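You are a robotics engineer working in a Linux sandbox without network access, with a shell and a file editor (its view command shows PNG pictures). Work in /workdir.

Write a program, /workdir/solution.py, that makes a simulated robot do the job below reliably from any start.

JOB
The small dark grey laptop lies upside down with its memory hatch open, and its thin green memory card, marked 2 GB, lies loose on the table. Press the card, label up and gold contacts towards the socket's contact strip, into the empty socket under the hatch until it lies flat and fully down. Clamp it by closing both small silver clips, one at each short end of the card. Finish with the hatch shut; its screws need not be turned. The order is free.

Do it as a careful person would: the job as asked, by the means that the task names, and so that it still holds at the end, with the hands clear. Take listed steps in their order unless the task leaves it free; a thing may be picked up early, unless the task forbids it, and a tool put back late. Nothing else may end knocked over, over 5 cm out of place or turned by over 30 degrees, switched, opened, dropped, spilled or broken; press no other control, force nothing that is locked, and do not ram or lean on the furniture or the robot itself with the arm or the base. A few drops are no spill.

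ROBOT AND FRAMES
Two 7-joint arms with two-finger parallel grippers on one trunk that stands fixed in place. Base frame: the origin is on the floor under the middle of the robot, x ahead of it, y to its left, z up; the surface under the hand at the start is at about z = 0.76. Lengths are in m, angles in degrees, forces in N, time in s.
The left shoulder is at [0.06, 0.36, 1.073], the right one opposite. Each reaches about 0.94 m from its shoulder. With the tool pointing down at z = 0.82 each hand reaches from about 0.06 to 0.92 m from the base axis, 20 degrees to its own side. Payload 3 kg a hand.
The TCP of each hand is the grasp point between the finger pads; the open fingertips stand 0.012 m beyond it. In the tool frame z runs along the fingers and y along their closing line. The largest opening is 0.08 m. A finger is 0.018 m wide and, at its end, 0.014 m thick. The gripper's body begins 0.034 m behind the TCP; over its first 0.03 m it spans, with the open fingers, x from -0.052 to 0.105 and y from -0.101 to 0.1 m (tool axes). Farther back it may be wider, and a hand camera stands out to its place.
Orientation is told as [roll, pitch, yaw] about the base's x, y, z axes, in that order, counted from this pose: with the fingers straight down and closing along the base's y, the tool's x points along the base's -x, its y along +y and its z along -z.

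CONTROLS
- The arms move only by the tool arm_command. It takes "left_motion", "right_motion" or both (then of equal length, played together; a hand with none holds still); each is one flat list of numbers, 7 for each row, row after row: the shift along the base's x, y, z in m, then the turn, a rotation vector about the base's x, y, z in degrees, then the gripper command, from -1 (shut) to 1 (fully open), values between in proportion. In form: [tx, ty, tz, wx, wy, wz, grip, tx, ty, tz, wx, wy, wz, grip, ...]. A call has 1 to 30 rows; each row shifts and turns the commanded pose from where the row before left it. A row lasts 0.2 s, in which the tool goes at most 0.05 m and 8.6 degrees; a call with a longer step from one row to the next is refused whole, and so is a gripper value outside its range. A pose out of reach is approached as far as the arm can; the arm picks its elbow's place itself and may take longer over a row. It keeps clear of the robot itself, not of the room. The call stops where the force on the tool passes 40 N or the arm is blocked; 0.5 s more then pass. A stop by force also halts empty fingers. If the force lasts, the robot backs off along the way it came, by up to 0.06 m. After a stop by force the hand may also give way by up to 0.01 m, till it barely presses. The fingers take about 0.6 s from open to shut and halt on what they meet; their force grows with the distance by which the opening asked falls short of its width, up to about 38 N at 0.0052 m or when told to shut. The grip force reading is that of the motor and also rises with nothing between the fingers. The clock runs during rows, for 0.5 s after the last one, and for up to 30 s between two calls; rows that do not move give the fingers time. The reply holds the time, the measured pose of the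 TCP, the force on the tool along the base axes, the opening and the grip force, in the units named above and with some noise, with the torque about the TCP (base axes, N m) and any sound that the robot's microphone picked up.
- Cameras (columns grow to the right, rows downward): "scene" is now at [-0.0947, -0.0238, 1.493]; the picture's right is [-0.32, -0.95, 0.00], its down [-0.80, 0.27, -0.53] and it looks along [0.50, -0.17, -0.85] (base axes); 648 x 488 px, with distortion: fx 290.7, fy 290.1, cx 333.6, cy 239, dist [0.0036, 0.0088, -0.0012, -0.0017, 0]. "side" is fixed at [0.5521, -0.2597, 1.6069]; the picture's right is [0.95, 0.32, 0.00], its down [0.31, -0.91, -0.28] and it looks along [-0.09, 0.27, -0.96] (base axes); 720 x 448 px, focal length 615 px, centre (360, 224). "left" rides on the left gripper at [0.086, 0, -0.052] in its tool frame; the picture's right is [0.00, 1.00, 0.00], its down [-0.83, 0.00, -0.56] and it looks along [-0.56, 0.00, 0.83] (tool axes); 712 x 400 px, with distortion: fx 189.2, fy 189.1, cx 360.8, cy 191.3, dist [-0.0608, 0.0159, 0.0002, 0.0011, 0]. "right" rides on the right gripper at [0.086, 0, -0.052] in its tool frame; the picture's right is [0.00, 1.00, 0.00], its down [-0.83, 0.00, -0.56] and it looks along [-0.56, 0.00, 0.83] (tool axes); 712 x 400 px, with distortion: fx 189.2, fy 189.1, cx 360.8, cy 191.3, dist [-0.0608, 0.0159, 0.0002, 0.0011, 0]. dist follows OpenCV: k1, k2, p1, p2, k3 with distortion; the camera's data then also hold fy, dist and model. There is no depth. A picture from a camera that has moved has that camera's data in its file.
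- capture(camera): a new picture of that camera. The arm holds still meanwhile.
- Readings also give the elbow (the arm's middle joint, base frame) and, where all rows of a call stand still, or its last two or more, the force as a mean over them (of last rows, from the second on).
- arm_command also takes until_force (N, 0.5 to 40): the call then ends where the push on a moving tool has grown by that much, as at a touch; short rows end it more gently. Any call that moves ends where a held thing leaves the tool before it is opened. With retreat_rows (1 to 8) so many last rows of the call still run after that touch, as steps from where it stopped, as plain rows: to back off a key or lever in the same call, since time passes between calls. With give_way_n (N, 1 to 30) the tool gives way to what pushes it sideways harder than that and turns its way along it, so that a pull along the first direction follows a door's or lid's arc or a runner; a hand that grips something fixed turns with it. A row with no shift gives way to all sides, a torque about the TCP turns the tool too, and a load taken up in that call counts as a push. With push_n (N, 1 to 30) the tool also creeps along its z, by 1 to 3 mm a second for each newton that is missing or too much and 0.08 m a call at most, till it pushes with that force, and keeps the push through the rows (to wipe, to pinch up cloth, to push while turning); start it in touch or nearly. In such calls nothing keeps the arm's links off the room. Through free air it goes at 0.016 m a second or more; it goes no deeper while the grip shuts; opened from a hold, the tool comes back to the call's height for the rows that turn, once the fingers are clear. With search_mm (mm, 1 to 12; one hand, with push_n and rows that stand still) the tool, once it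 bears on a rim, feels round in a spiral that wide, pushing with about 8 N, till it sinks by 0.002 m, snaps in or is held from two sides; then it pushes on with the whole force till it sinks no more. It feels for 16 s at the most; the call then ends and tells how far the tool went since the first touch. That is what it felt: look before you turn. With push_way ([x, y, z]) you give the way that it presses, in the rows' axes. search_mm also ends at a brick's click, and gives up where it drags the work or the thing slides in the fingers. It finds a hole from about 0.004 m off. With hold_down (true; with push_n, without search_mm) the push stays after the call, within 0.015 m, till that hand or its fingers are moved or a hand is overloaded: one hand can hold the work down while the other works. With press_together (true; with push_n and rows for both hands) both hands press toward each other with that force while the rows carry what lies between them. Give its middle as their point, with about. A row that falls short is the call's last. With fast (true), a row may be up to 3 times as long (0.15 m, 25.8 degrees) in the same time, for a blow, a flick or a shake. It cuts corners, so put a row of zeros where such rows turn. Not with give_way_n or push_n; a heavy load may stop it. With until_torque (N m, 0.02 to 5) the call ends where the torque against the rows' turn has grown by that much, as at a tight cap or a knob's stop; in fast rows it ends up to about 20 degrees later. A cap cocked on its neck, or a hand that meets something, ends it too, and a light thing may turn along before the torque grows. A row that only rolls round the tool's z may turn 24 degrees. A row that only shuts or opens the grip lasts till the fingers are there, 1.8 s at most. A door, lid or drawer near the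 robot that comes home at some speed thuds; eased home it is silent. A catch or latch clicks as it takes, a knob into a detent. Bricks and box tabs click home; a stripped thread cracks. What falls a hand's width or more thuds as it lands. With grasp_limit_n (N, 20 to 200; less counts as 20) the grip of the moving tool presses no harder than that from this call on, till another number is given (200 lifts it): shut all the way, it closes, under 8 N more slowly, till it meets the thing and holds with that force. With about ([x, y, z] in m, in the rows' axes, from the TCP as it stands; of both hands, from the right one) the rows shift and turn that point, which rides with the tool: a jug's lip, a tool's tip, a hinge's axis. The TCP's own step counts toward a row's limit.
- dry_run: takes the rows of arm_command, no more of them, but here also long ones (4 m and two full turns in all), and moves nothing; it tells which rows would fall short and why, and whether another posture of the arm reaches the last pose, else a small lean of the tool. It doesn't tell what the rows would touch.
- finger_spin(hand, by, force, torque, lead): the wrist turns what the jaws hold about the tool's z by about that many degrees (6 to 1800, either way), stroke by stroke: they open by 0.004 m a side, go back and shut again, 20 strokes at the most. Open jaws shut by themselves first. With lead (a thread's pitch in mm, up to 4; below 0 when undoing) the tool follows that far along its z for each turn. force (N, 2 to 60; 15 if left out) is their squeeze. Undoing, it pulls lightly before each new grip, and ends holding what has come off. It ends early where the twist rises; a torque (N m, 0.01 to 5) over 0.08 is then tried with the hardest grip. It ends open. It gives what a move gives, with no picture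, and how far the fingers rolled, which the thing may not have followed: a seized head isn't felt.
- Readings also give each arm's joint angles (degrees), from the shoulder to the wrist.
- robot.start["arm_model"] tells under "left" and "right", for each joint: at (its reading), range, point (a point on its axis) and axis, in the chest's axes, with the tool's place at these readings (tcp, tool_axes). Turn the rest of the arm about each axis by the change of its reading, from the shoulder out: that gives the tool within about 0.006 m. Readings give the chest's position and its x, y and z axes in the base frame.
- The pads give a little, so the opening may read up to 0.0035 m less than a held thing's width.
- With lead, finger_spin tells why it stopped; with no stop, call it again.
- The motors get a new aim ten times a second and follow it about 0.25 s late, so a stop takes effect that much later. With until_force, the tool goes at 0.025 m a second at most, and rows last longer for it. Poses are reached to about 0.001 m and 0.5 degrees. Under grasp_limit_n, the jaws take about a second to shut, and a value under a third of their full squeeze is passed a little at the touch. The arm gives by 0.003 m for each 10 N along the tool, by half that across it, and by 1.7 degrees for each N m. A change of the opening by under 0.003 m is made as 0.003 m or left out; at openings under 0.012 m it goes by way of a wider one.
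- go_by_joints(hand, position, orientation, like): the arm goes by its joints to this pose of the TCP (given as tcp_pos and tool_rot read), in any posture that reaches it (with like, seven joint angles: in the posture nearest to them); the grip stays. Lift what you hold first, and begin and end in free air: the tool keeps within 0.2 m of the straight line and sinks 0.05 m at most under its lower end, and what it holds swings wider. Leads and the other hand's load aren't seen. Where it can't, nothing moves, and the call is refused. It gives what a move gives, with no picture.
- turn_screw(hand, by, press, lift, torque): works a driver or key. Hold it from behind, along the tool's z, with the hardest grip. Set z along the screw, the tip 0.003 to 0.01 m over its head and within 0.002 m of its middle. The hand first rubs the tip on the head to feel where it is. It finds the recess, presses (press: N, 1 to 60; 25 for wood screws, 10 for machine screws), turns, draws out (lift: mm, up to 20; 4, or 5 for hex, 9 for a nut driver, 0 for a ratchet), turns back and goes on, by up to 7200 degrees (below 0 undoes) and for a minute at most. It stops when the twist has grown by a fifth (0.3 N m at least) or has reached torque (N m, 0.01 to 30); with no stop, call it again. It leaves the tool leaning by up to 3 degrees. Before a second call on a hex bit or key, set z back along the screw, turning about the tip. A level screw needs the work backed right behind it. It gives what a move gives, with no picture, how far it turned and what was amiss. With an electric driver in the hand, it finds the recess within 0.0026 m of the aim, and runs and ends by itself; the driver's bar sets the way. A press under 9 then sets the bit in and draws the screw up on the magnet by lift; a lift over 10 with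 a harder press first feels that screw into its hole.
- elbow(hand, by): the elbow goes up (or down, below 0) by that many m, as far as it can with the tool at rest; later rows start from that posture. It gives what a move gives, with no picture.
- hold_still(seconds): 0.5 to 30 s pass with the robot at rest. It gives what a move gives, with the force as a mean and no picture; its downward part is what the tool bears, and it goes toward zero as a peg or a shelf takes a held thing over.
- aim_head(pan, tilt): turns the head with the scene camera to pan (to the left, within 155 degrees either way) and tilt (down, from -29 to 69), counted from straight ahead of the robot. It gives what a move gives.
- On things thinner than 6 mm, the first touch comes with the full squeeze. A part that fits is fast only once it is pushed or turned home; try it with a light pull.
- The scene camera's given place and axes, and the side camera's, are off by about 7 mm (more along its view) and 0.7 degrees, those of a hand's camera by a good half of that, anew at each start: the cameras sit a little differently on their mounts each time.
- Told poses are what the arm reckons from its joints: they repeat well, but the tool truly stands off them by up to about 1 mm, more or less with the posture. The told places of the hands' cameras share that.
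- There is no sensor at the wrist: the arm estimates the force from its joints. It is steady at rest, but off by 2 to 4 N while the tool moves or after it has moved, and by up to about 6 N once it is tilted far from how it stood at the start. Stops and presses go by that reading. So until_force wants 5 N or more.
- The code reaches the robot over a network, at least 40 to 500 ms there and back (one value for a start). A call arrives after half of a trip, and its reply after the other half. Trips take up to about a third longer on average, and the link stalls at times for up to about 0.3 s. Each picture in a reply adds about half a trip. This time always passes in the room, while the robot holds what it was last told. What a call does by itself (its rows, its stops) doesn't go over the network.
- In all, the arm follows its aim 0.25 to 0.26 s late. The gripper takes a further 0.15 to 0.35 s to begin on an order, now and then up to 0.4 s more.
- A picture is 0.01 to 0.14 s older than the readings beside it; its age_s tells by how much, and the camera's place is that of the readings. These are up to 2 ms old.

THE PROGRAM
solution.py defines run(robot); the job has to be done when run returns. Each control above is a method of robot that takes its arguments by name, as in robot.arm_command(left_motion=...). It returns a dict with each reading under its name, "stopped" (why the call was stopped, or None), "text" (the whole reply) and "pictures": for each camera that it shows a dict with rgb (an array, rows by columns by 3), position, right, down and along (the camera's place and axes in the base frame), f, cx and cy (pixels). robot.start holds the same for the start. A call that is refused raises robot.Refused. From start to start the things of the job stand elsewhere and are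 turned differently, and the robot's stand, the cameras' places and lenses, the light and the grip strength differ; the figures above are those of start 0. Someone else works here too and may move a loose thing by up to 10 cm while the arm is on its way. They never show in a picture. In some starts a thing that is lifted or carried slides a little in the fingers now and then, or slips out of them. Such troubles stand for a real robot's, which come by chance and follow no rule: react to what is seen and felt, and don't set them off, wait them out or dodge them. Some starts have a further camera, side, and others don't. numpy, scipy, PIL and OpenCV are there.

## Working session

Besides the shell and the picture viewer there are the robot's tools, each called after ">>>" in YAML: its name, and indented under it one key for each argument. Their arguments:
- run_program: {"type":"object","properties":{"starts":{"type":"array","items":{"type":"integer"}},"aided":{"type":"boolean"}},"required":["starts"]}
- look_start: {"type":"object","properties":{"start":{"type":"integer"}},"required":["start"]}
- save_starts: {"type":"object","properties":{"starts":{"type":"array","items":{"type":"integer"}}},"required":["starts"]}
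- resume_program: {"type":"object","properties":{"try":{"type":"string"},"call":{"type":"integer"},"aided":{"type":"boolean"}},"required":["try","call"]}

Start 0 reads:
time: 0.0
left_tcp_pos: [0.4993, 0.1312, 1.0822]
left_tool_rot: [0.1, 0.0, 0.0]
left_contact_force: [0.0, 0.0, 0.0]
left_wrist_torque: [0.0, 0.0, 0.0]
left_grip_width: 0.0799
left_grasp_force: 0.0
left_joint angles: [21.6, -9.4, 5.7, 127.6, 1.0, 61.8, 26.8]
left_elbow: [0.0839, 0.342, 1.398]
right_tcp_pos: [0.5772, -0.2944, 1.0112]
right_tool_rot: [0.0, 0.0, 0.0]
right_contact_force: [0.0, 0.0, 0.0]
right_wrist_torque: [0.0, 0.0, 0.0]
right_grip_width: 0.0799
right_grasp_force: 0.1
right_joint angles: [4.6, -0.5, 2.6, 128.5, 0.0, 52.0, 7.2]
right_elbow: [0.139, -0.3499, 1.39]
chest position: [0.0, 0.0, 1.073]
chest axes: [[1.0, 0.0, 0.0], [0.0, 1.0, 0.0], [0.0, 0.0, 1.0]]
head pan, tilt: [-18.9, 58.0]
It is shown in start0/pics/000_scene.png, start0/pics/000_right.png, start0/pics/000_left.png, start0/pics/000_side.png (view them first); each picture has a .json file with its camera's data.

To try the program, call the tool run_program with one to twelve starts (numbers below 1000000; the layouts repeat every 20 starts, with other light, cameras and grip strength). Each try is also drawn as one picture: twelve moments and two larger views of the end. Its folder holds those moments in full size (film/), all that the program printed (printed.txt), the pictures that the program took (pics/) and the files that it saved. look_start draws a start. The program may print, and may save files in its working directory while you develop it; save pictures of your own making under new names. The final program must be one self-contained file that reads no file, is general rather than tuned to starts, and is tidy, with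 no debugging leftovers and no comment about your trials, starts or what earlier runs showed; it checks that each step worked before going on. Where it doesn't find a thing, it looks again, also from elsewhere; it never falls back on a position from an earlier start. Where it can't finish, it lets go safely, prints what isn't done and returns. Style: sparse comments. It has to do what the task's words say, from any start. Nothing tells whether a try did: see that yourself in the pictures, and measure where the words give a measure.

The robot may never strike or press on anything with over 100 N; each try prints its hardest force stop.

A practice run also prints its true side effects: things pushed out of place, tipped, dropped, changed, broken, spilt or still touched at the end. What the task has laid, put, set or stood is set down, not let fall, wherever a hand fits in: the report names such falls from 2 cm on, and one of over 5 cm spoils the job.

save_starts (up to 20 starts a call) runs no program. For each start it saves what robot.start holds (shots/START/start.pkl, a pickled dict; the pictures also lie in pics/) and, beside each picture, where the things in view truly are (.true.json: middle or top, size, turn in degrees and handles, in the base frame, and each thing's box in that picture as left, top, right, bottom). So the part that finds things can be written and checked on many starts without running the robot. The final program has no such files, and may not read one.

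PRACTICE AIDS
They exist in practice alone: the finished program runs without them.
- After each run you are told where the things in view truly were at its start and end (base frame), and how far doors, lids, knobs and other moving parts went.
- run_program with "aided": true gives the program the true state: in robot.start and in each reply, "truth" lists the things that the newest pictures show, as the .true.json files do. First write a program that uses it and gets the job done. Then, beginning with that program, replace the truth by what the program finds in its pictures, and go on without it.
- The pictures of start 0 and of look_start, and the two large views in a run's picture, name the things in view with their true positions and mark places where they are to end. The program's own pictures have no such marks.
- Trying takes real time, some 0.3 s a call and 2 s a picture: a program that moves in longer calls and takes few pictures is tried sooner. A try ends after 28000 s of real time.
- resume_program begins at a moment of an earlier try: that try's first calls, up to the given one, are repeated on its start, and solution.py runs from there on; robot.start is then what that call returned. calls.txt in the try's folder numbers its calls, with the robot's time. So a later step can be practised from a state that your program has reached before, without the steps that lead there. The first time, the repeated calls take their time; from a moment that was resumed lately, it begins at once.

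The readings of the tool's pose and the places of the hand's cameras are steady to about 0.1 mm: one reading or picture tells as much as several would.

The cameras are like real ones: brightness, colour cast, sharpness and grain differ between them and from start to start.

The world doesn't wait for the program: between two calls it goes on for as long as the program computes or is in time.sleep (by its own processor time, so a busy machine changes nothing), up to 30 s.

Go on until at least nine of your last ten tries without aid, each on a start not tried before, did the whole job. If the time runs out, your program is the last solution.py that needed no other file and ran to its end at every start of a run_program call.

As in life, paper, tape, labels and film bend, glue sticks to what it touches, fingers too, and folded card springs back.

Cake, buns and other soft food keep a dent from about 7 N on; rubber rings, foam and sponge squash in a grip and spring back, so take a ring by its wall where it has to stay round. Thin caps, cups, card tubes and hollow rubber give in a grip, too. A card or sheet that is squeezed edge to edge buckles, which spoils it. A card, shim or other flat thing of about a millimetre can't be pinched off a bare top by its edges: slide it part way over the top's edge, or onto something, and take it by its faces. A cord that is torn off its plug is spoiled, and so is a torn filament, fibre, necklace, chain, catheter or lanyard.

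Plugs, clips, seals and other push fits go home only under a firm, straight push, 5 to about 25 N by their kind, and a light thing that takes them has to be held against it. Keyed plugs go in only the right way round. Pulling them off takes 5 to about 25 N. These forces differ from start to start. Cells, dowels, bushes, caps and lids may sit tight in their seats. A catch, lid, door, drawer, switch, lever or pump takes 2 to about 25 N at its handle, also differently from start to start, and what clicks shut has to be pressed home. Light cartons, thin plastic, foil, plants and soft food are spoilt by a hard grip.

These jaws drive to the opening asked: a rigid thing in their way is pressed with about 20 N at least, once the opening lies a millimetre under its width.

```bash
cd /workdir; ls -laR . | head -50; cat start0/pics/*.json; nproc; python3 -V; python3 -c "import cv2, scipy, numpy; print(cv2.__version__, scipy.__version__, numpy.__version__)"
```

```text
.:
total 16
drwxr-xr-x  4 agent agent 4096 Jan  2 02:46 .
drwxr-xr-x 22 root  root  4096 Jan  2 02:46 ..
drwxr-xr-x  2 agent agent 4096 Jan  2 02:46 pics
drwxr-xr-x  3 agent agent 4096 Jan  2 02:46 start0

./pics:
total 8
drwxr-xr-x 2 agent agent 4096 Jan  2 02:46 .
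drwxr-xr-x 4 agent agent 4096 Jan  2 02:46 ..

./start0:
total 12
drwxr-xr-x 3 agent agent 4096 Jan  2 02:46 .
drwxr-xr-x 4 agent agent 4096 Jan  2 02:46 ..
drwxr-xr-x 2 agent agent 4096 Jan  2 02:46 pics

./start0/pics:
total 1868
drwxr-xr-x 2 agent agent   4096 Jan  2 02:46 .
drwxr-xr-x 3 agent agent   4096 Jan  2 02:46 ..
-rw-r--r-- 1 agent agent    268 Jan  1  1970 000_left.json
-rw-r--r-- 1 agent agent 430072 Jan  1  1970 000_left.png
-rw-r--r-- 1 agent agent    274 Jan  1  1970 000_right.json
-rw-r--r-- 1 agent agent 417664 Jan  1  1970 000_right.png
-rw-r--r-- 1 agent agent    278 Jan  1  1970 000_scene.json
-rw-r--r-- 1 agent agent 520156 Jan  1  1970 000_scene.png
-rw-r--r-- 1 agent agent    197 Jan  1  1970 000_side.json
-rw-r--r-- 1 agent agent 517751 Jan  1  1970 000_side.png
{"position": [0.4122, 0.1315, 1.1347], "right": [-0.0016, 1.0, -0.0], "down": [0.827, 0.0013, 0.5622], "along": [0.5622, 0.0009, -0.827], "f": 189.2, "cx": 360.8, "cy": 191.3, "fy": 189.1, "dist": [-0.0608, 0.0159, 0.0002, 0.0011, 0], "model": "radial", "age_s": 0.04}{"position": [0.49, -0.2944, 1.0629], "right": [-0.0009, 1.0, -0.0012], "down": [0.8267, 0.0014, 0.5627], "along": [0.5627, -0.0005, -0.8267], "f": 189.2, "cx": 360.8, "cy": 191.3, "fy": 189.1, "dist": [-0.0608, 0.0159, 0.0002, 0.0011, 0], "model": "radial", "age_s": 0.046}{"position": [-0.0947, -0.0238, 1.493], "right": [-0.3243, -0.946, 0.0], "down": [-0.8021, 0.2749, -0.5302], "along": [0.5015, -0.1719, -0.8479], "f": 290.7, "cx": 333.6, "cy": 239.0, "fy": 290.1, "dist": [0.0036, 0.0088, -0.0012, -0.0017, 0], "model": "radial", "age_s": 0.025}{"position": [0.5521, -0.2597, 1.6069], "right": [0.947, 0.3212, 0.0], "down": [0.3082, -0.9085, -0.2822], "along": [-0.0907, 0.2673, -0.9593], "f": 615.4, "cx": 360.0, "cy": 224.0,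 "age_s": 0.023}2
Python 3.13.15
4.12.0 1.16.1 2.3.5
```

View /workdir/start0/pics/000_scene.png

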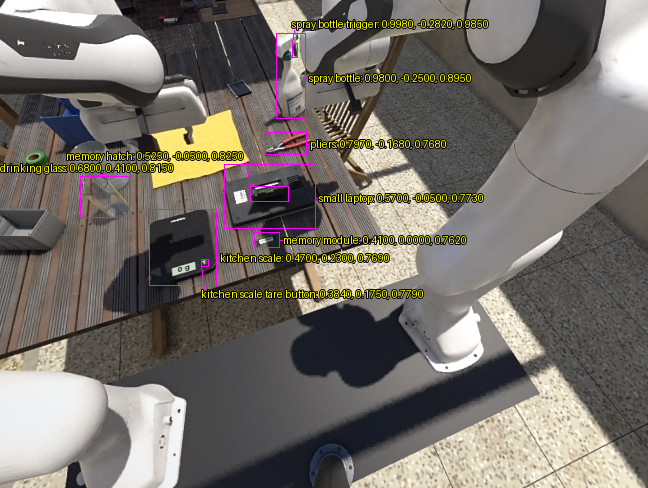

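View /workdir/start0/pics/000_right.png

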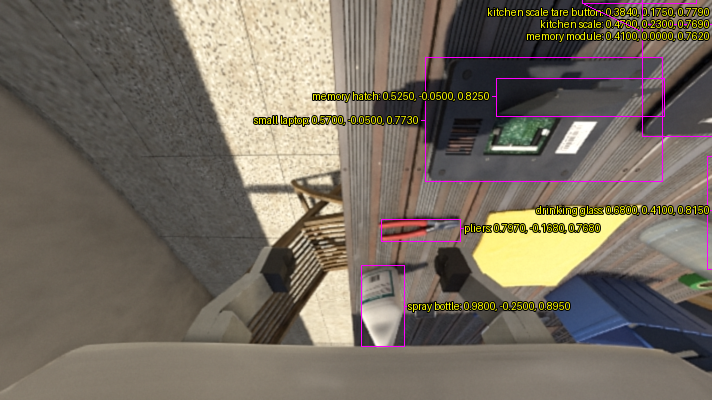

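View /workdir/start0/pics/000_left.png

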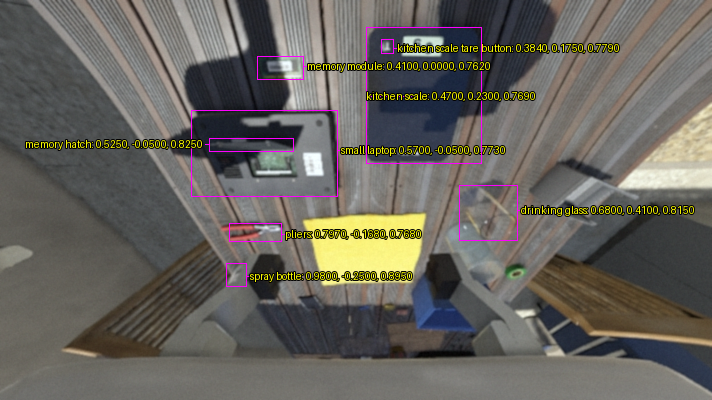

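View /workdir/start0/pics/000_side.png

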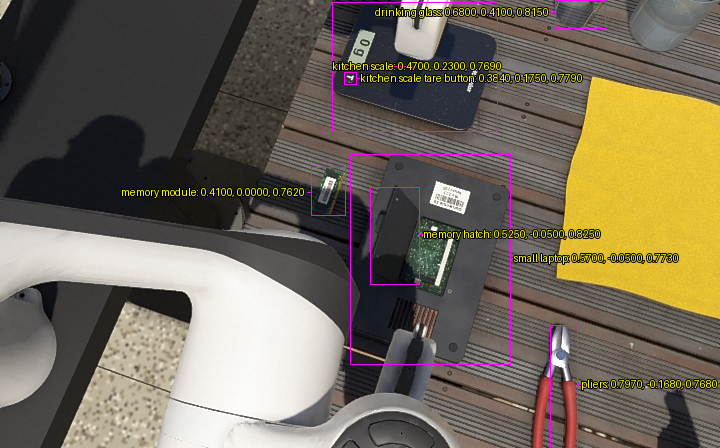

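>>> save_starts:
  starts: [0,1,2,3,4,5,6,7,8,9,10,11,12,13,14,15,16,17,18,19]

```text
shots/0: start.pkl, pics/000_scene.true.json, pics/000_right.true.json, pics/000_left.true.json, pics/000_side.true.json
shots/1: start.pkl, pics/000_scene.true.json, pics/000_right.true.json, pics/000_left.true.json, pics/000_side.true.json
shots/2: start.pkl, pics/000_scene.true.json, pics/000_right.true.json, pics/000_left.true.json, pics/000_side.true.json
shots/3: start.pkl, pics/000_scene.true.json, pics/000_right.true.json, pics/000_left.true.json, pics/000_side.true.json
shots/4: start.pkl, pics/000_scene.true.json, pics/000_right.true.json, pics/000_left.true.json, pics/000_side.true.json
shots/5: start.pkl, pics/000_scene.true.json, pics/000_right.true.json, pics/000_left.true.json, pics/000_side.true.json
shots/6: start.pkl, pics/000_scene.true.json, pics/000_right.true.json, pics/000_left.true.json, pics/000_side.true.json
shots/7: start.pkl, pics/000_scene.true.json, pics/000_right.true.json, pics/000_left.true.json, pics/000_side.true.json
shots/8: start.pkl, pics/000_scene.true.json, pics/000_right.true.json, pics/000_left.true.json, pics/000_side.true.json
shots/9: start.pkl, pics/000_scene.true.json, pics/000_right.true.json, pics/000_left.true.json, pics/000_side.true.json
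shots/10: start.pkl, pics/000_scene.true.json, pics/000_right.true.json, pics/000_left.true.json, pics/000_side.true.json
shots/11: start.pkl, pics/000_scene.true.json, pics/000_right.true.json, pics/000_left.true.json, pics/000_side.true.json
shots/12: start.pkl, pics/000_scene.true.json, pics/000_right.true.json, pics/000_left.true.json, pics/000_side.true.json
shots/13: start.pkl, pics/000_scene.true.json, pics/000_right.true.json, pics/000_left.true.json, pics/000_side.true.json
shots/14: start.pkl, pics/000_scene.true.json, pics/000_right.true.json, pics/000_left.true.json, pics/000_side.true.json
shots/15: start.pkl, pics/000_scene.true.json, pics/000_right.true.json, pics/000_left.true.json, pics/000_side.true.json
shots/16: start.pkl, pics/000_scene.true.json, pics/000_right.true.json, pics/000_left.true.json, pics/000_side.true.json
shots/17: start.pkl, pics/000_scene.true.json, pics/000_right.true.json, pics/000_left.true.json, pics/000_side.true.json
shots/18: start.pkl, pics/000_scene.true.json, pics/000_right.true.json, pics/000_left.true.json, pics/000_side.true.json
shots/19: start.pkl, pics/000_scene.true.json, pics/000_right.true.json, pics/000_left.true.json, pics/000_side.true.json
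```

```bash
cd /workdir; ls shots/0 shots/0/pics shots/1/pics; cat shots/0/pics/000_side.true.json; echo; python3 -c "
import pickle
s=pickle.load(open('shots/0/start.pkl','rb'))
for k,v in s.items():
    if k=='pictures':
        for c,p in v.items(): print(c,{a:(b if a!='rgb' else b.shape) for a,b in p.items()})
    else: print(k,':',v)
"
```

```text
shots/0:
pics
start.pkl

shots/0/pics:
000_left.json
000_left.png
000_left.true.json
000_right.json
000_right.png
000_right.true.json
000_scene.json
000_scene.png
000_scene.true.json
000_side.json
000_side.png
000_side.true.json

shots/1/pics:
000_left.json
000_left.png
000_left.true.json
000_right.json
000_right.png
000_right.true.json
000_scene.json
000_scene.png
000_scene.true.json
000_side.json
000_side.png
000_side.true.json
{"time_s": 0.0, "things": [{"name": "small laptop", "centre": [0.57, -0.05, 0.773], "size": [0.256, 0.178, 0.026], "yaw": 90.0, "tilt": 0, "foot_top_z": [0.76, 0.786], "box": [350, 154, 510, 364]}, {"name": "memory hatch", "centre": [0.525, -0.05, 0.825], "handles": [[0.502, -0.05, 0.857]], "moves": "turns", "axis": [0.0, -1.0, 0.0], "pivot": [0.545, -0.05, 0.787], "now": 118.2, "shut_open": [0.0, 120.0], "box": [370, 187, 419, 284]}, {"name": "kitchen scale tare button", "centre": [0.384, 0.175, 0.779], "handles": [[0.384, 0.175, 0.781]], "moves": "slides", "axis": [0.0, 0.0, -1.0], "now": -0.0, "shut_open": [0.0, 0.002], "box": [344, 72, 356, 84]}, {"name": "kitchen scale", "centre": [0.47, 0.23, 0.769], "size": [0.17, 0.22, 0.018], "yaw": -90.0, "tilt": 0, "foot_top_z": [0.76, 0.778], "box": [332, 2, 497, 131]}, {"name": "pliers", "centre": [0.797, -0.168, 0.768], "size": [0.173, 0.04, 0.016], "yaw": 100.0, "tilt": 1, "foot_top_z": [0.758, 0.777], "handles": [[0.797, -0.209, 0.767]], "box": [550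, 325, 577, 448]}, {"name": "memory module", "centre": [0.41, 0.0, 0.762], "size": [0.068, 0.03, 0.004], "yaw": 90.0, "tilt": 0, "foot_top_z": [0.76, 0.764], "box": [311, 167, 345, 215]}, {"name": "spray bottle trigger", "centre": [0.998, -0.282, 0.985], "handles": [[1.002, -0.288, 0.98]], "moves": "turns", "axis": [0.87, 0.5, 0.0], "pivot": [0.996, -0.278, 1.008], "now": -0.0, "shut_open": [0.0, 20.0]}, {"name": "drinking glass", "centre": [0.68, 0.41, 0.815], "size": [0.072, 0.07, 0.11], "yaw": 90.0, "tilt": 0, "foot_top_z": [0.76, 0.87], "box": [555, 0, 605, 28]}, {"name": "spray bottle", "centre": [0.98, -0.25, 0.895], "size": [0.111, 0.058, 0.27], "yaw": 120.0, "tilt": 0, "foot_top_z": [0.76, 1.03]}]}
stopped : None
text : time: 0.0
left_tcp_pos: [0.4993, 0.1312, 1.0822]
left_tool_rot: [0.1, 0.0, 0.0]
left_contact_force: [0.0, 0.0, 0.0]
left_wrist_torque: [0.0, 0.0, 0.0]
left_grip_width: 0.0799
left_grasp_force: 0.0
left_joint angles: [21.6, -9.4, 5.7, 127.6, 1.0, 61.8, 26.8]
left_elbow: [0.0839, 0.342, 1.398]
right_tcp_pos: [0.5772, -0.2944, 1.0112]
right_tool_rot: [0.0, 0.0, 0.0]
right_contact_force: [0.0, 0.0, 0.0]
right_wrist_torque: [0.0, 0.0, 0.0]
right_grip_width: 0.0799
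right_grasp_force: 0.1
right_joint angles: [4.6, -0.5, 2.6, 128.5, 0.0, 52.0, 7.2]
right_elbow: [0.139, -0.3499, 1.39]
chest position: [0.0, 0.0, 1.073]
chest axes: [[1.0, 0.0, 0.0], [0.0, 1.0, 0.0], [0.0, 0.0, 1.0]]
head pan, tilt: [-18.9, 58.0]
time : 0.0
left_tcp_pos : [0.4993, 0.1312, 1.0822]
left_tool_rot : [0.1, 0.0, 0.0]
left_contact_force : [0.0, 0.0, 0.0]
left_wrist_torque : [0.0, 0.0, 0.0]
left_grip_width : 0.0799
left_grasp_force : 0.0
left_joint angles : [21.6, -9.4, 5.7, 127.6, 1.0, 61.8, 26.8]
left_elbow : [0.0839, 0.342, 1.398]
right_tcp_pos : [0.5772, -0.2944, 1.0112]
right_tool_rot : [0.0, 0.0, 0.0]
right_contact_force : [0.0, 0.0, 0.0]
right_wrist_torque : [0.0, 0.0, 0.0]
right_grip_width : 0.0799
right_grasp_force : 0.1
right_joint angles : [4.6, -0.5, 2.6, 128.5, 0.0, 52.0, 7.2]
right_elbow : [0.139, -0.3499, 1.39]
chest position : [0.0, 0.0, 1.073]
chest axes : [[1.0, 0.0, 0.0], [0.0, 1.0, 0.0], [0.0, 0.0, 1.0]]
head pan, tilt : [-18.9, 58.0]
scene {'position': array([-0.0947, -0.0238,  1.493 ]), 'right': array([-0.3243, -0.946 ,  0.    ]), 'down': array([-0.8021,  0.2749, -0.5302]), 'along': array([ 0.5015, -0.1719, -0.8479]), 'f': 290.7, 'cx': 333.6, 'cy': 239.0, 'fy': 290.1, 'dist': array([ 0.0036,  0.0088, -0.0012, -0.0017,  0.    ]), 'model': 'radial', 'age_s': 0.025, 'rgb': (488, 648, 3)}
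right {'position': array([ 0.49  , -0.2944,  1.0629]), 'right': array([-9.0e-04,  1.0e+00, -1.2e-03]), 'down': array([0.8267, 0.0014, 0.5627]), 'along': array([ 5.627e-01, -5.000e-04, -8.267e-01]), 'f': 189.2, 'cx': 360.8, 'cy': 191.3, 'fy': 189.1, 'dist': array([-0.0608,  0.0159,  0.0002,  0.0011,  0.    ]), 'model': 'radial', 'age_s': 0.046, 'rgb': (400, 712, 3)}
left {'position': array([0.4122, 0.1315, 1.1347]), 'right': array([-0.0016,  1.    , -0.    ]), 'down': array([0.827 , 0.0013, 0.5622]), 'along': array([ 0.5622,  0.0009, -0.827 ]), 'f': 189.2, 'cx': 360.8, 'cy': 191.3, 'fy': 189.1, 'dist': array([-0.0608,  0.0159,  0.0002,  0.0011,  0.    ]), 'model': 'radial', 'age_s': 0.04, 'rgb': (400, 712, 3)}
side {'position': array([ 0.5521, -0.2597,  1.6069]), 'right': array([0.947 , 0.3212, 0.    ]), 'down': array([ 0.3082, -0.9085, -0.2822]), 'along': array([-0.0907,  0.2673, -0.9593]), 'f': 615.4, 'cx': 360.0, 'cy': 224.0, 'age_s': 0.023, 'rgb': (448, 720, 3)}
arm_model : {'left': {'at': [21.64, -9.37, 5.66, 127.55, 0.99, 61.82, 26.8], 'range': [[-164.0, 164.0], [-99.0, 99.0], [-164.0, 164.0], [6.0, 174.0], [-164.0, 164.0], [-33.0, 179.0], [-209.0, 119.0]], 'point': [[0.06, 0.36, 0.0], [0.06, 0.36, 0.0], [0.0122, 0.379, 0.3118], [0.0845, 0.3415, 0.3251], [0.4208, 0.1704, 0.2162], [0.4208, 0.1704, 0.2162], [0.4994, 0.1309, 0.1091]], 'axis': [[0.0, 0.0, -1.0], [0.3688, 0.9295, 0.0], [0.1513, -0.06, -0.9867], [0.4575, 0.8891, 0.0161], [-0.7869, 0.3964, 0.473], [0.4503, 0.8929, 0.0009], [0.0003, -0.0011, 1.0]], 'slides': [False, False, False, False, False, False, False], 'tcp': [0.4993, 0.131, 0.0091], 'tool_axes': [[-1.0, -0.0007, 0.0003], [-0.0007, 1.0, 0.0011], [-0.0003, 0.0011, -1.0]]}, 'right': {'at': [4.6, -0.5, 2.62, 128.5, 0.02, 51.97, 7.22], 'range': [[-164.0,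 164.0], [-99.0, 99.0], [-164.0, 164.0], [6.0, 174.0], [-164.0, 164.0], [-33.0, 179.0], [-209.0, 119.0]], 'point': [[0.06, -0.36, 0.0], [0.06, -0.36, 0.0], [0.0572, -0.3602, 0.316], [0.1391, -0.3499, 0.3167], [0.4897, -0.3055, 0.1453], [0.4897, -0.3055, 0.1453], [0.577, -0.2945, 0.0383]], 'axis': [[0.0, 0.0, 1.0], [-0.0802, 0.9968, 0.0], [-0.0087, -0.0007, 1.0], [-0.1257, 0.9921, -0.0004], [0.7818, 0.0988, -0.6157], [-0.1255, 0.9921, -0.0001], [0.0005, 0.0, -1.0]], 'slides': [False, False, False, False, False, False, False], 'tcp': [0.5771, -0.2945, -0.0617], 'tool_axes': [[-1.0, 0.0002, -0.0005], [0.0002, 1.0, 0.0], [0.0005, 0.0, -1.0]]}}
```

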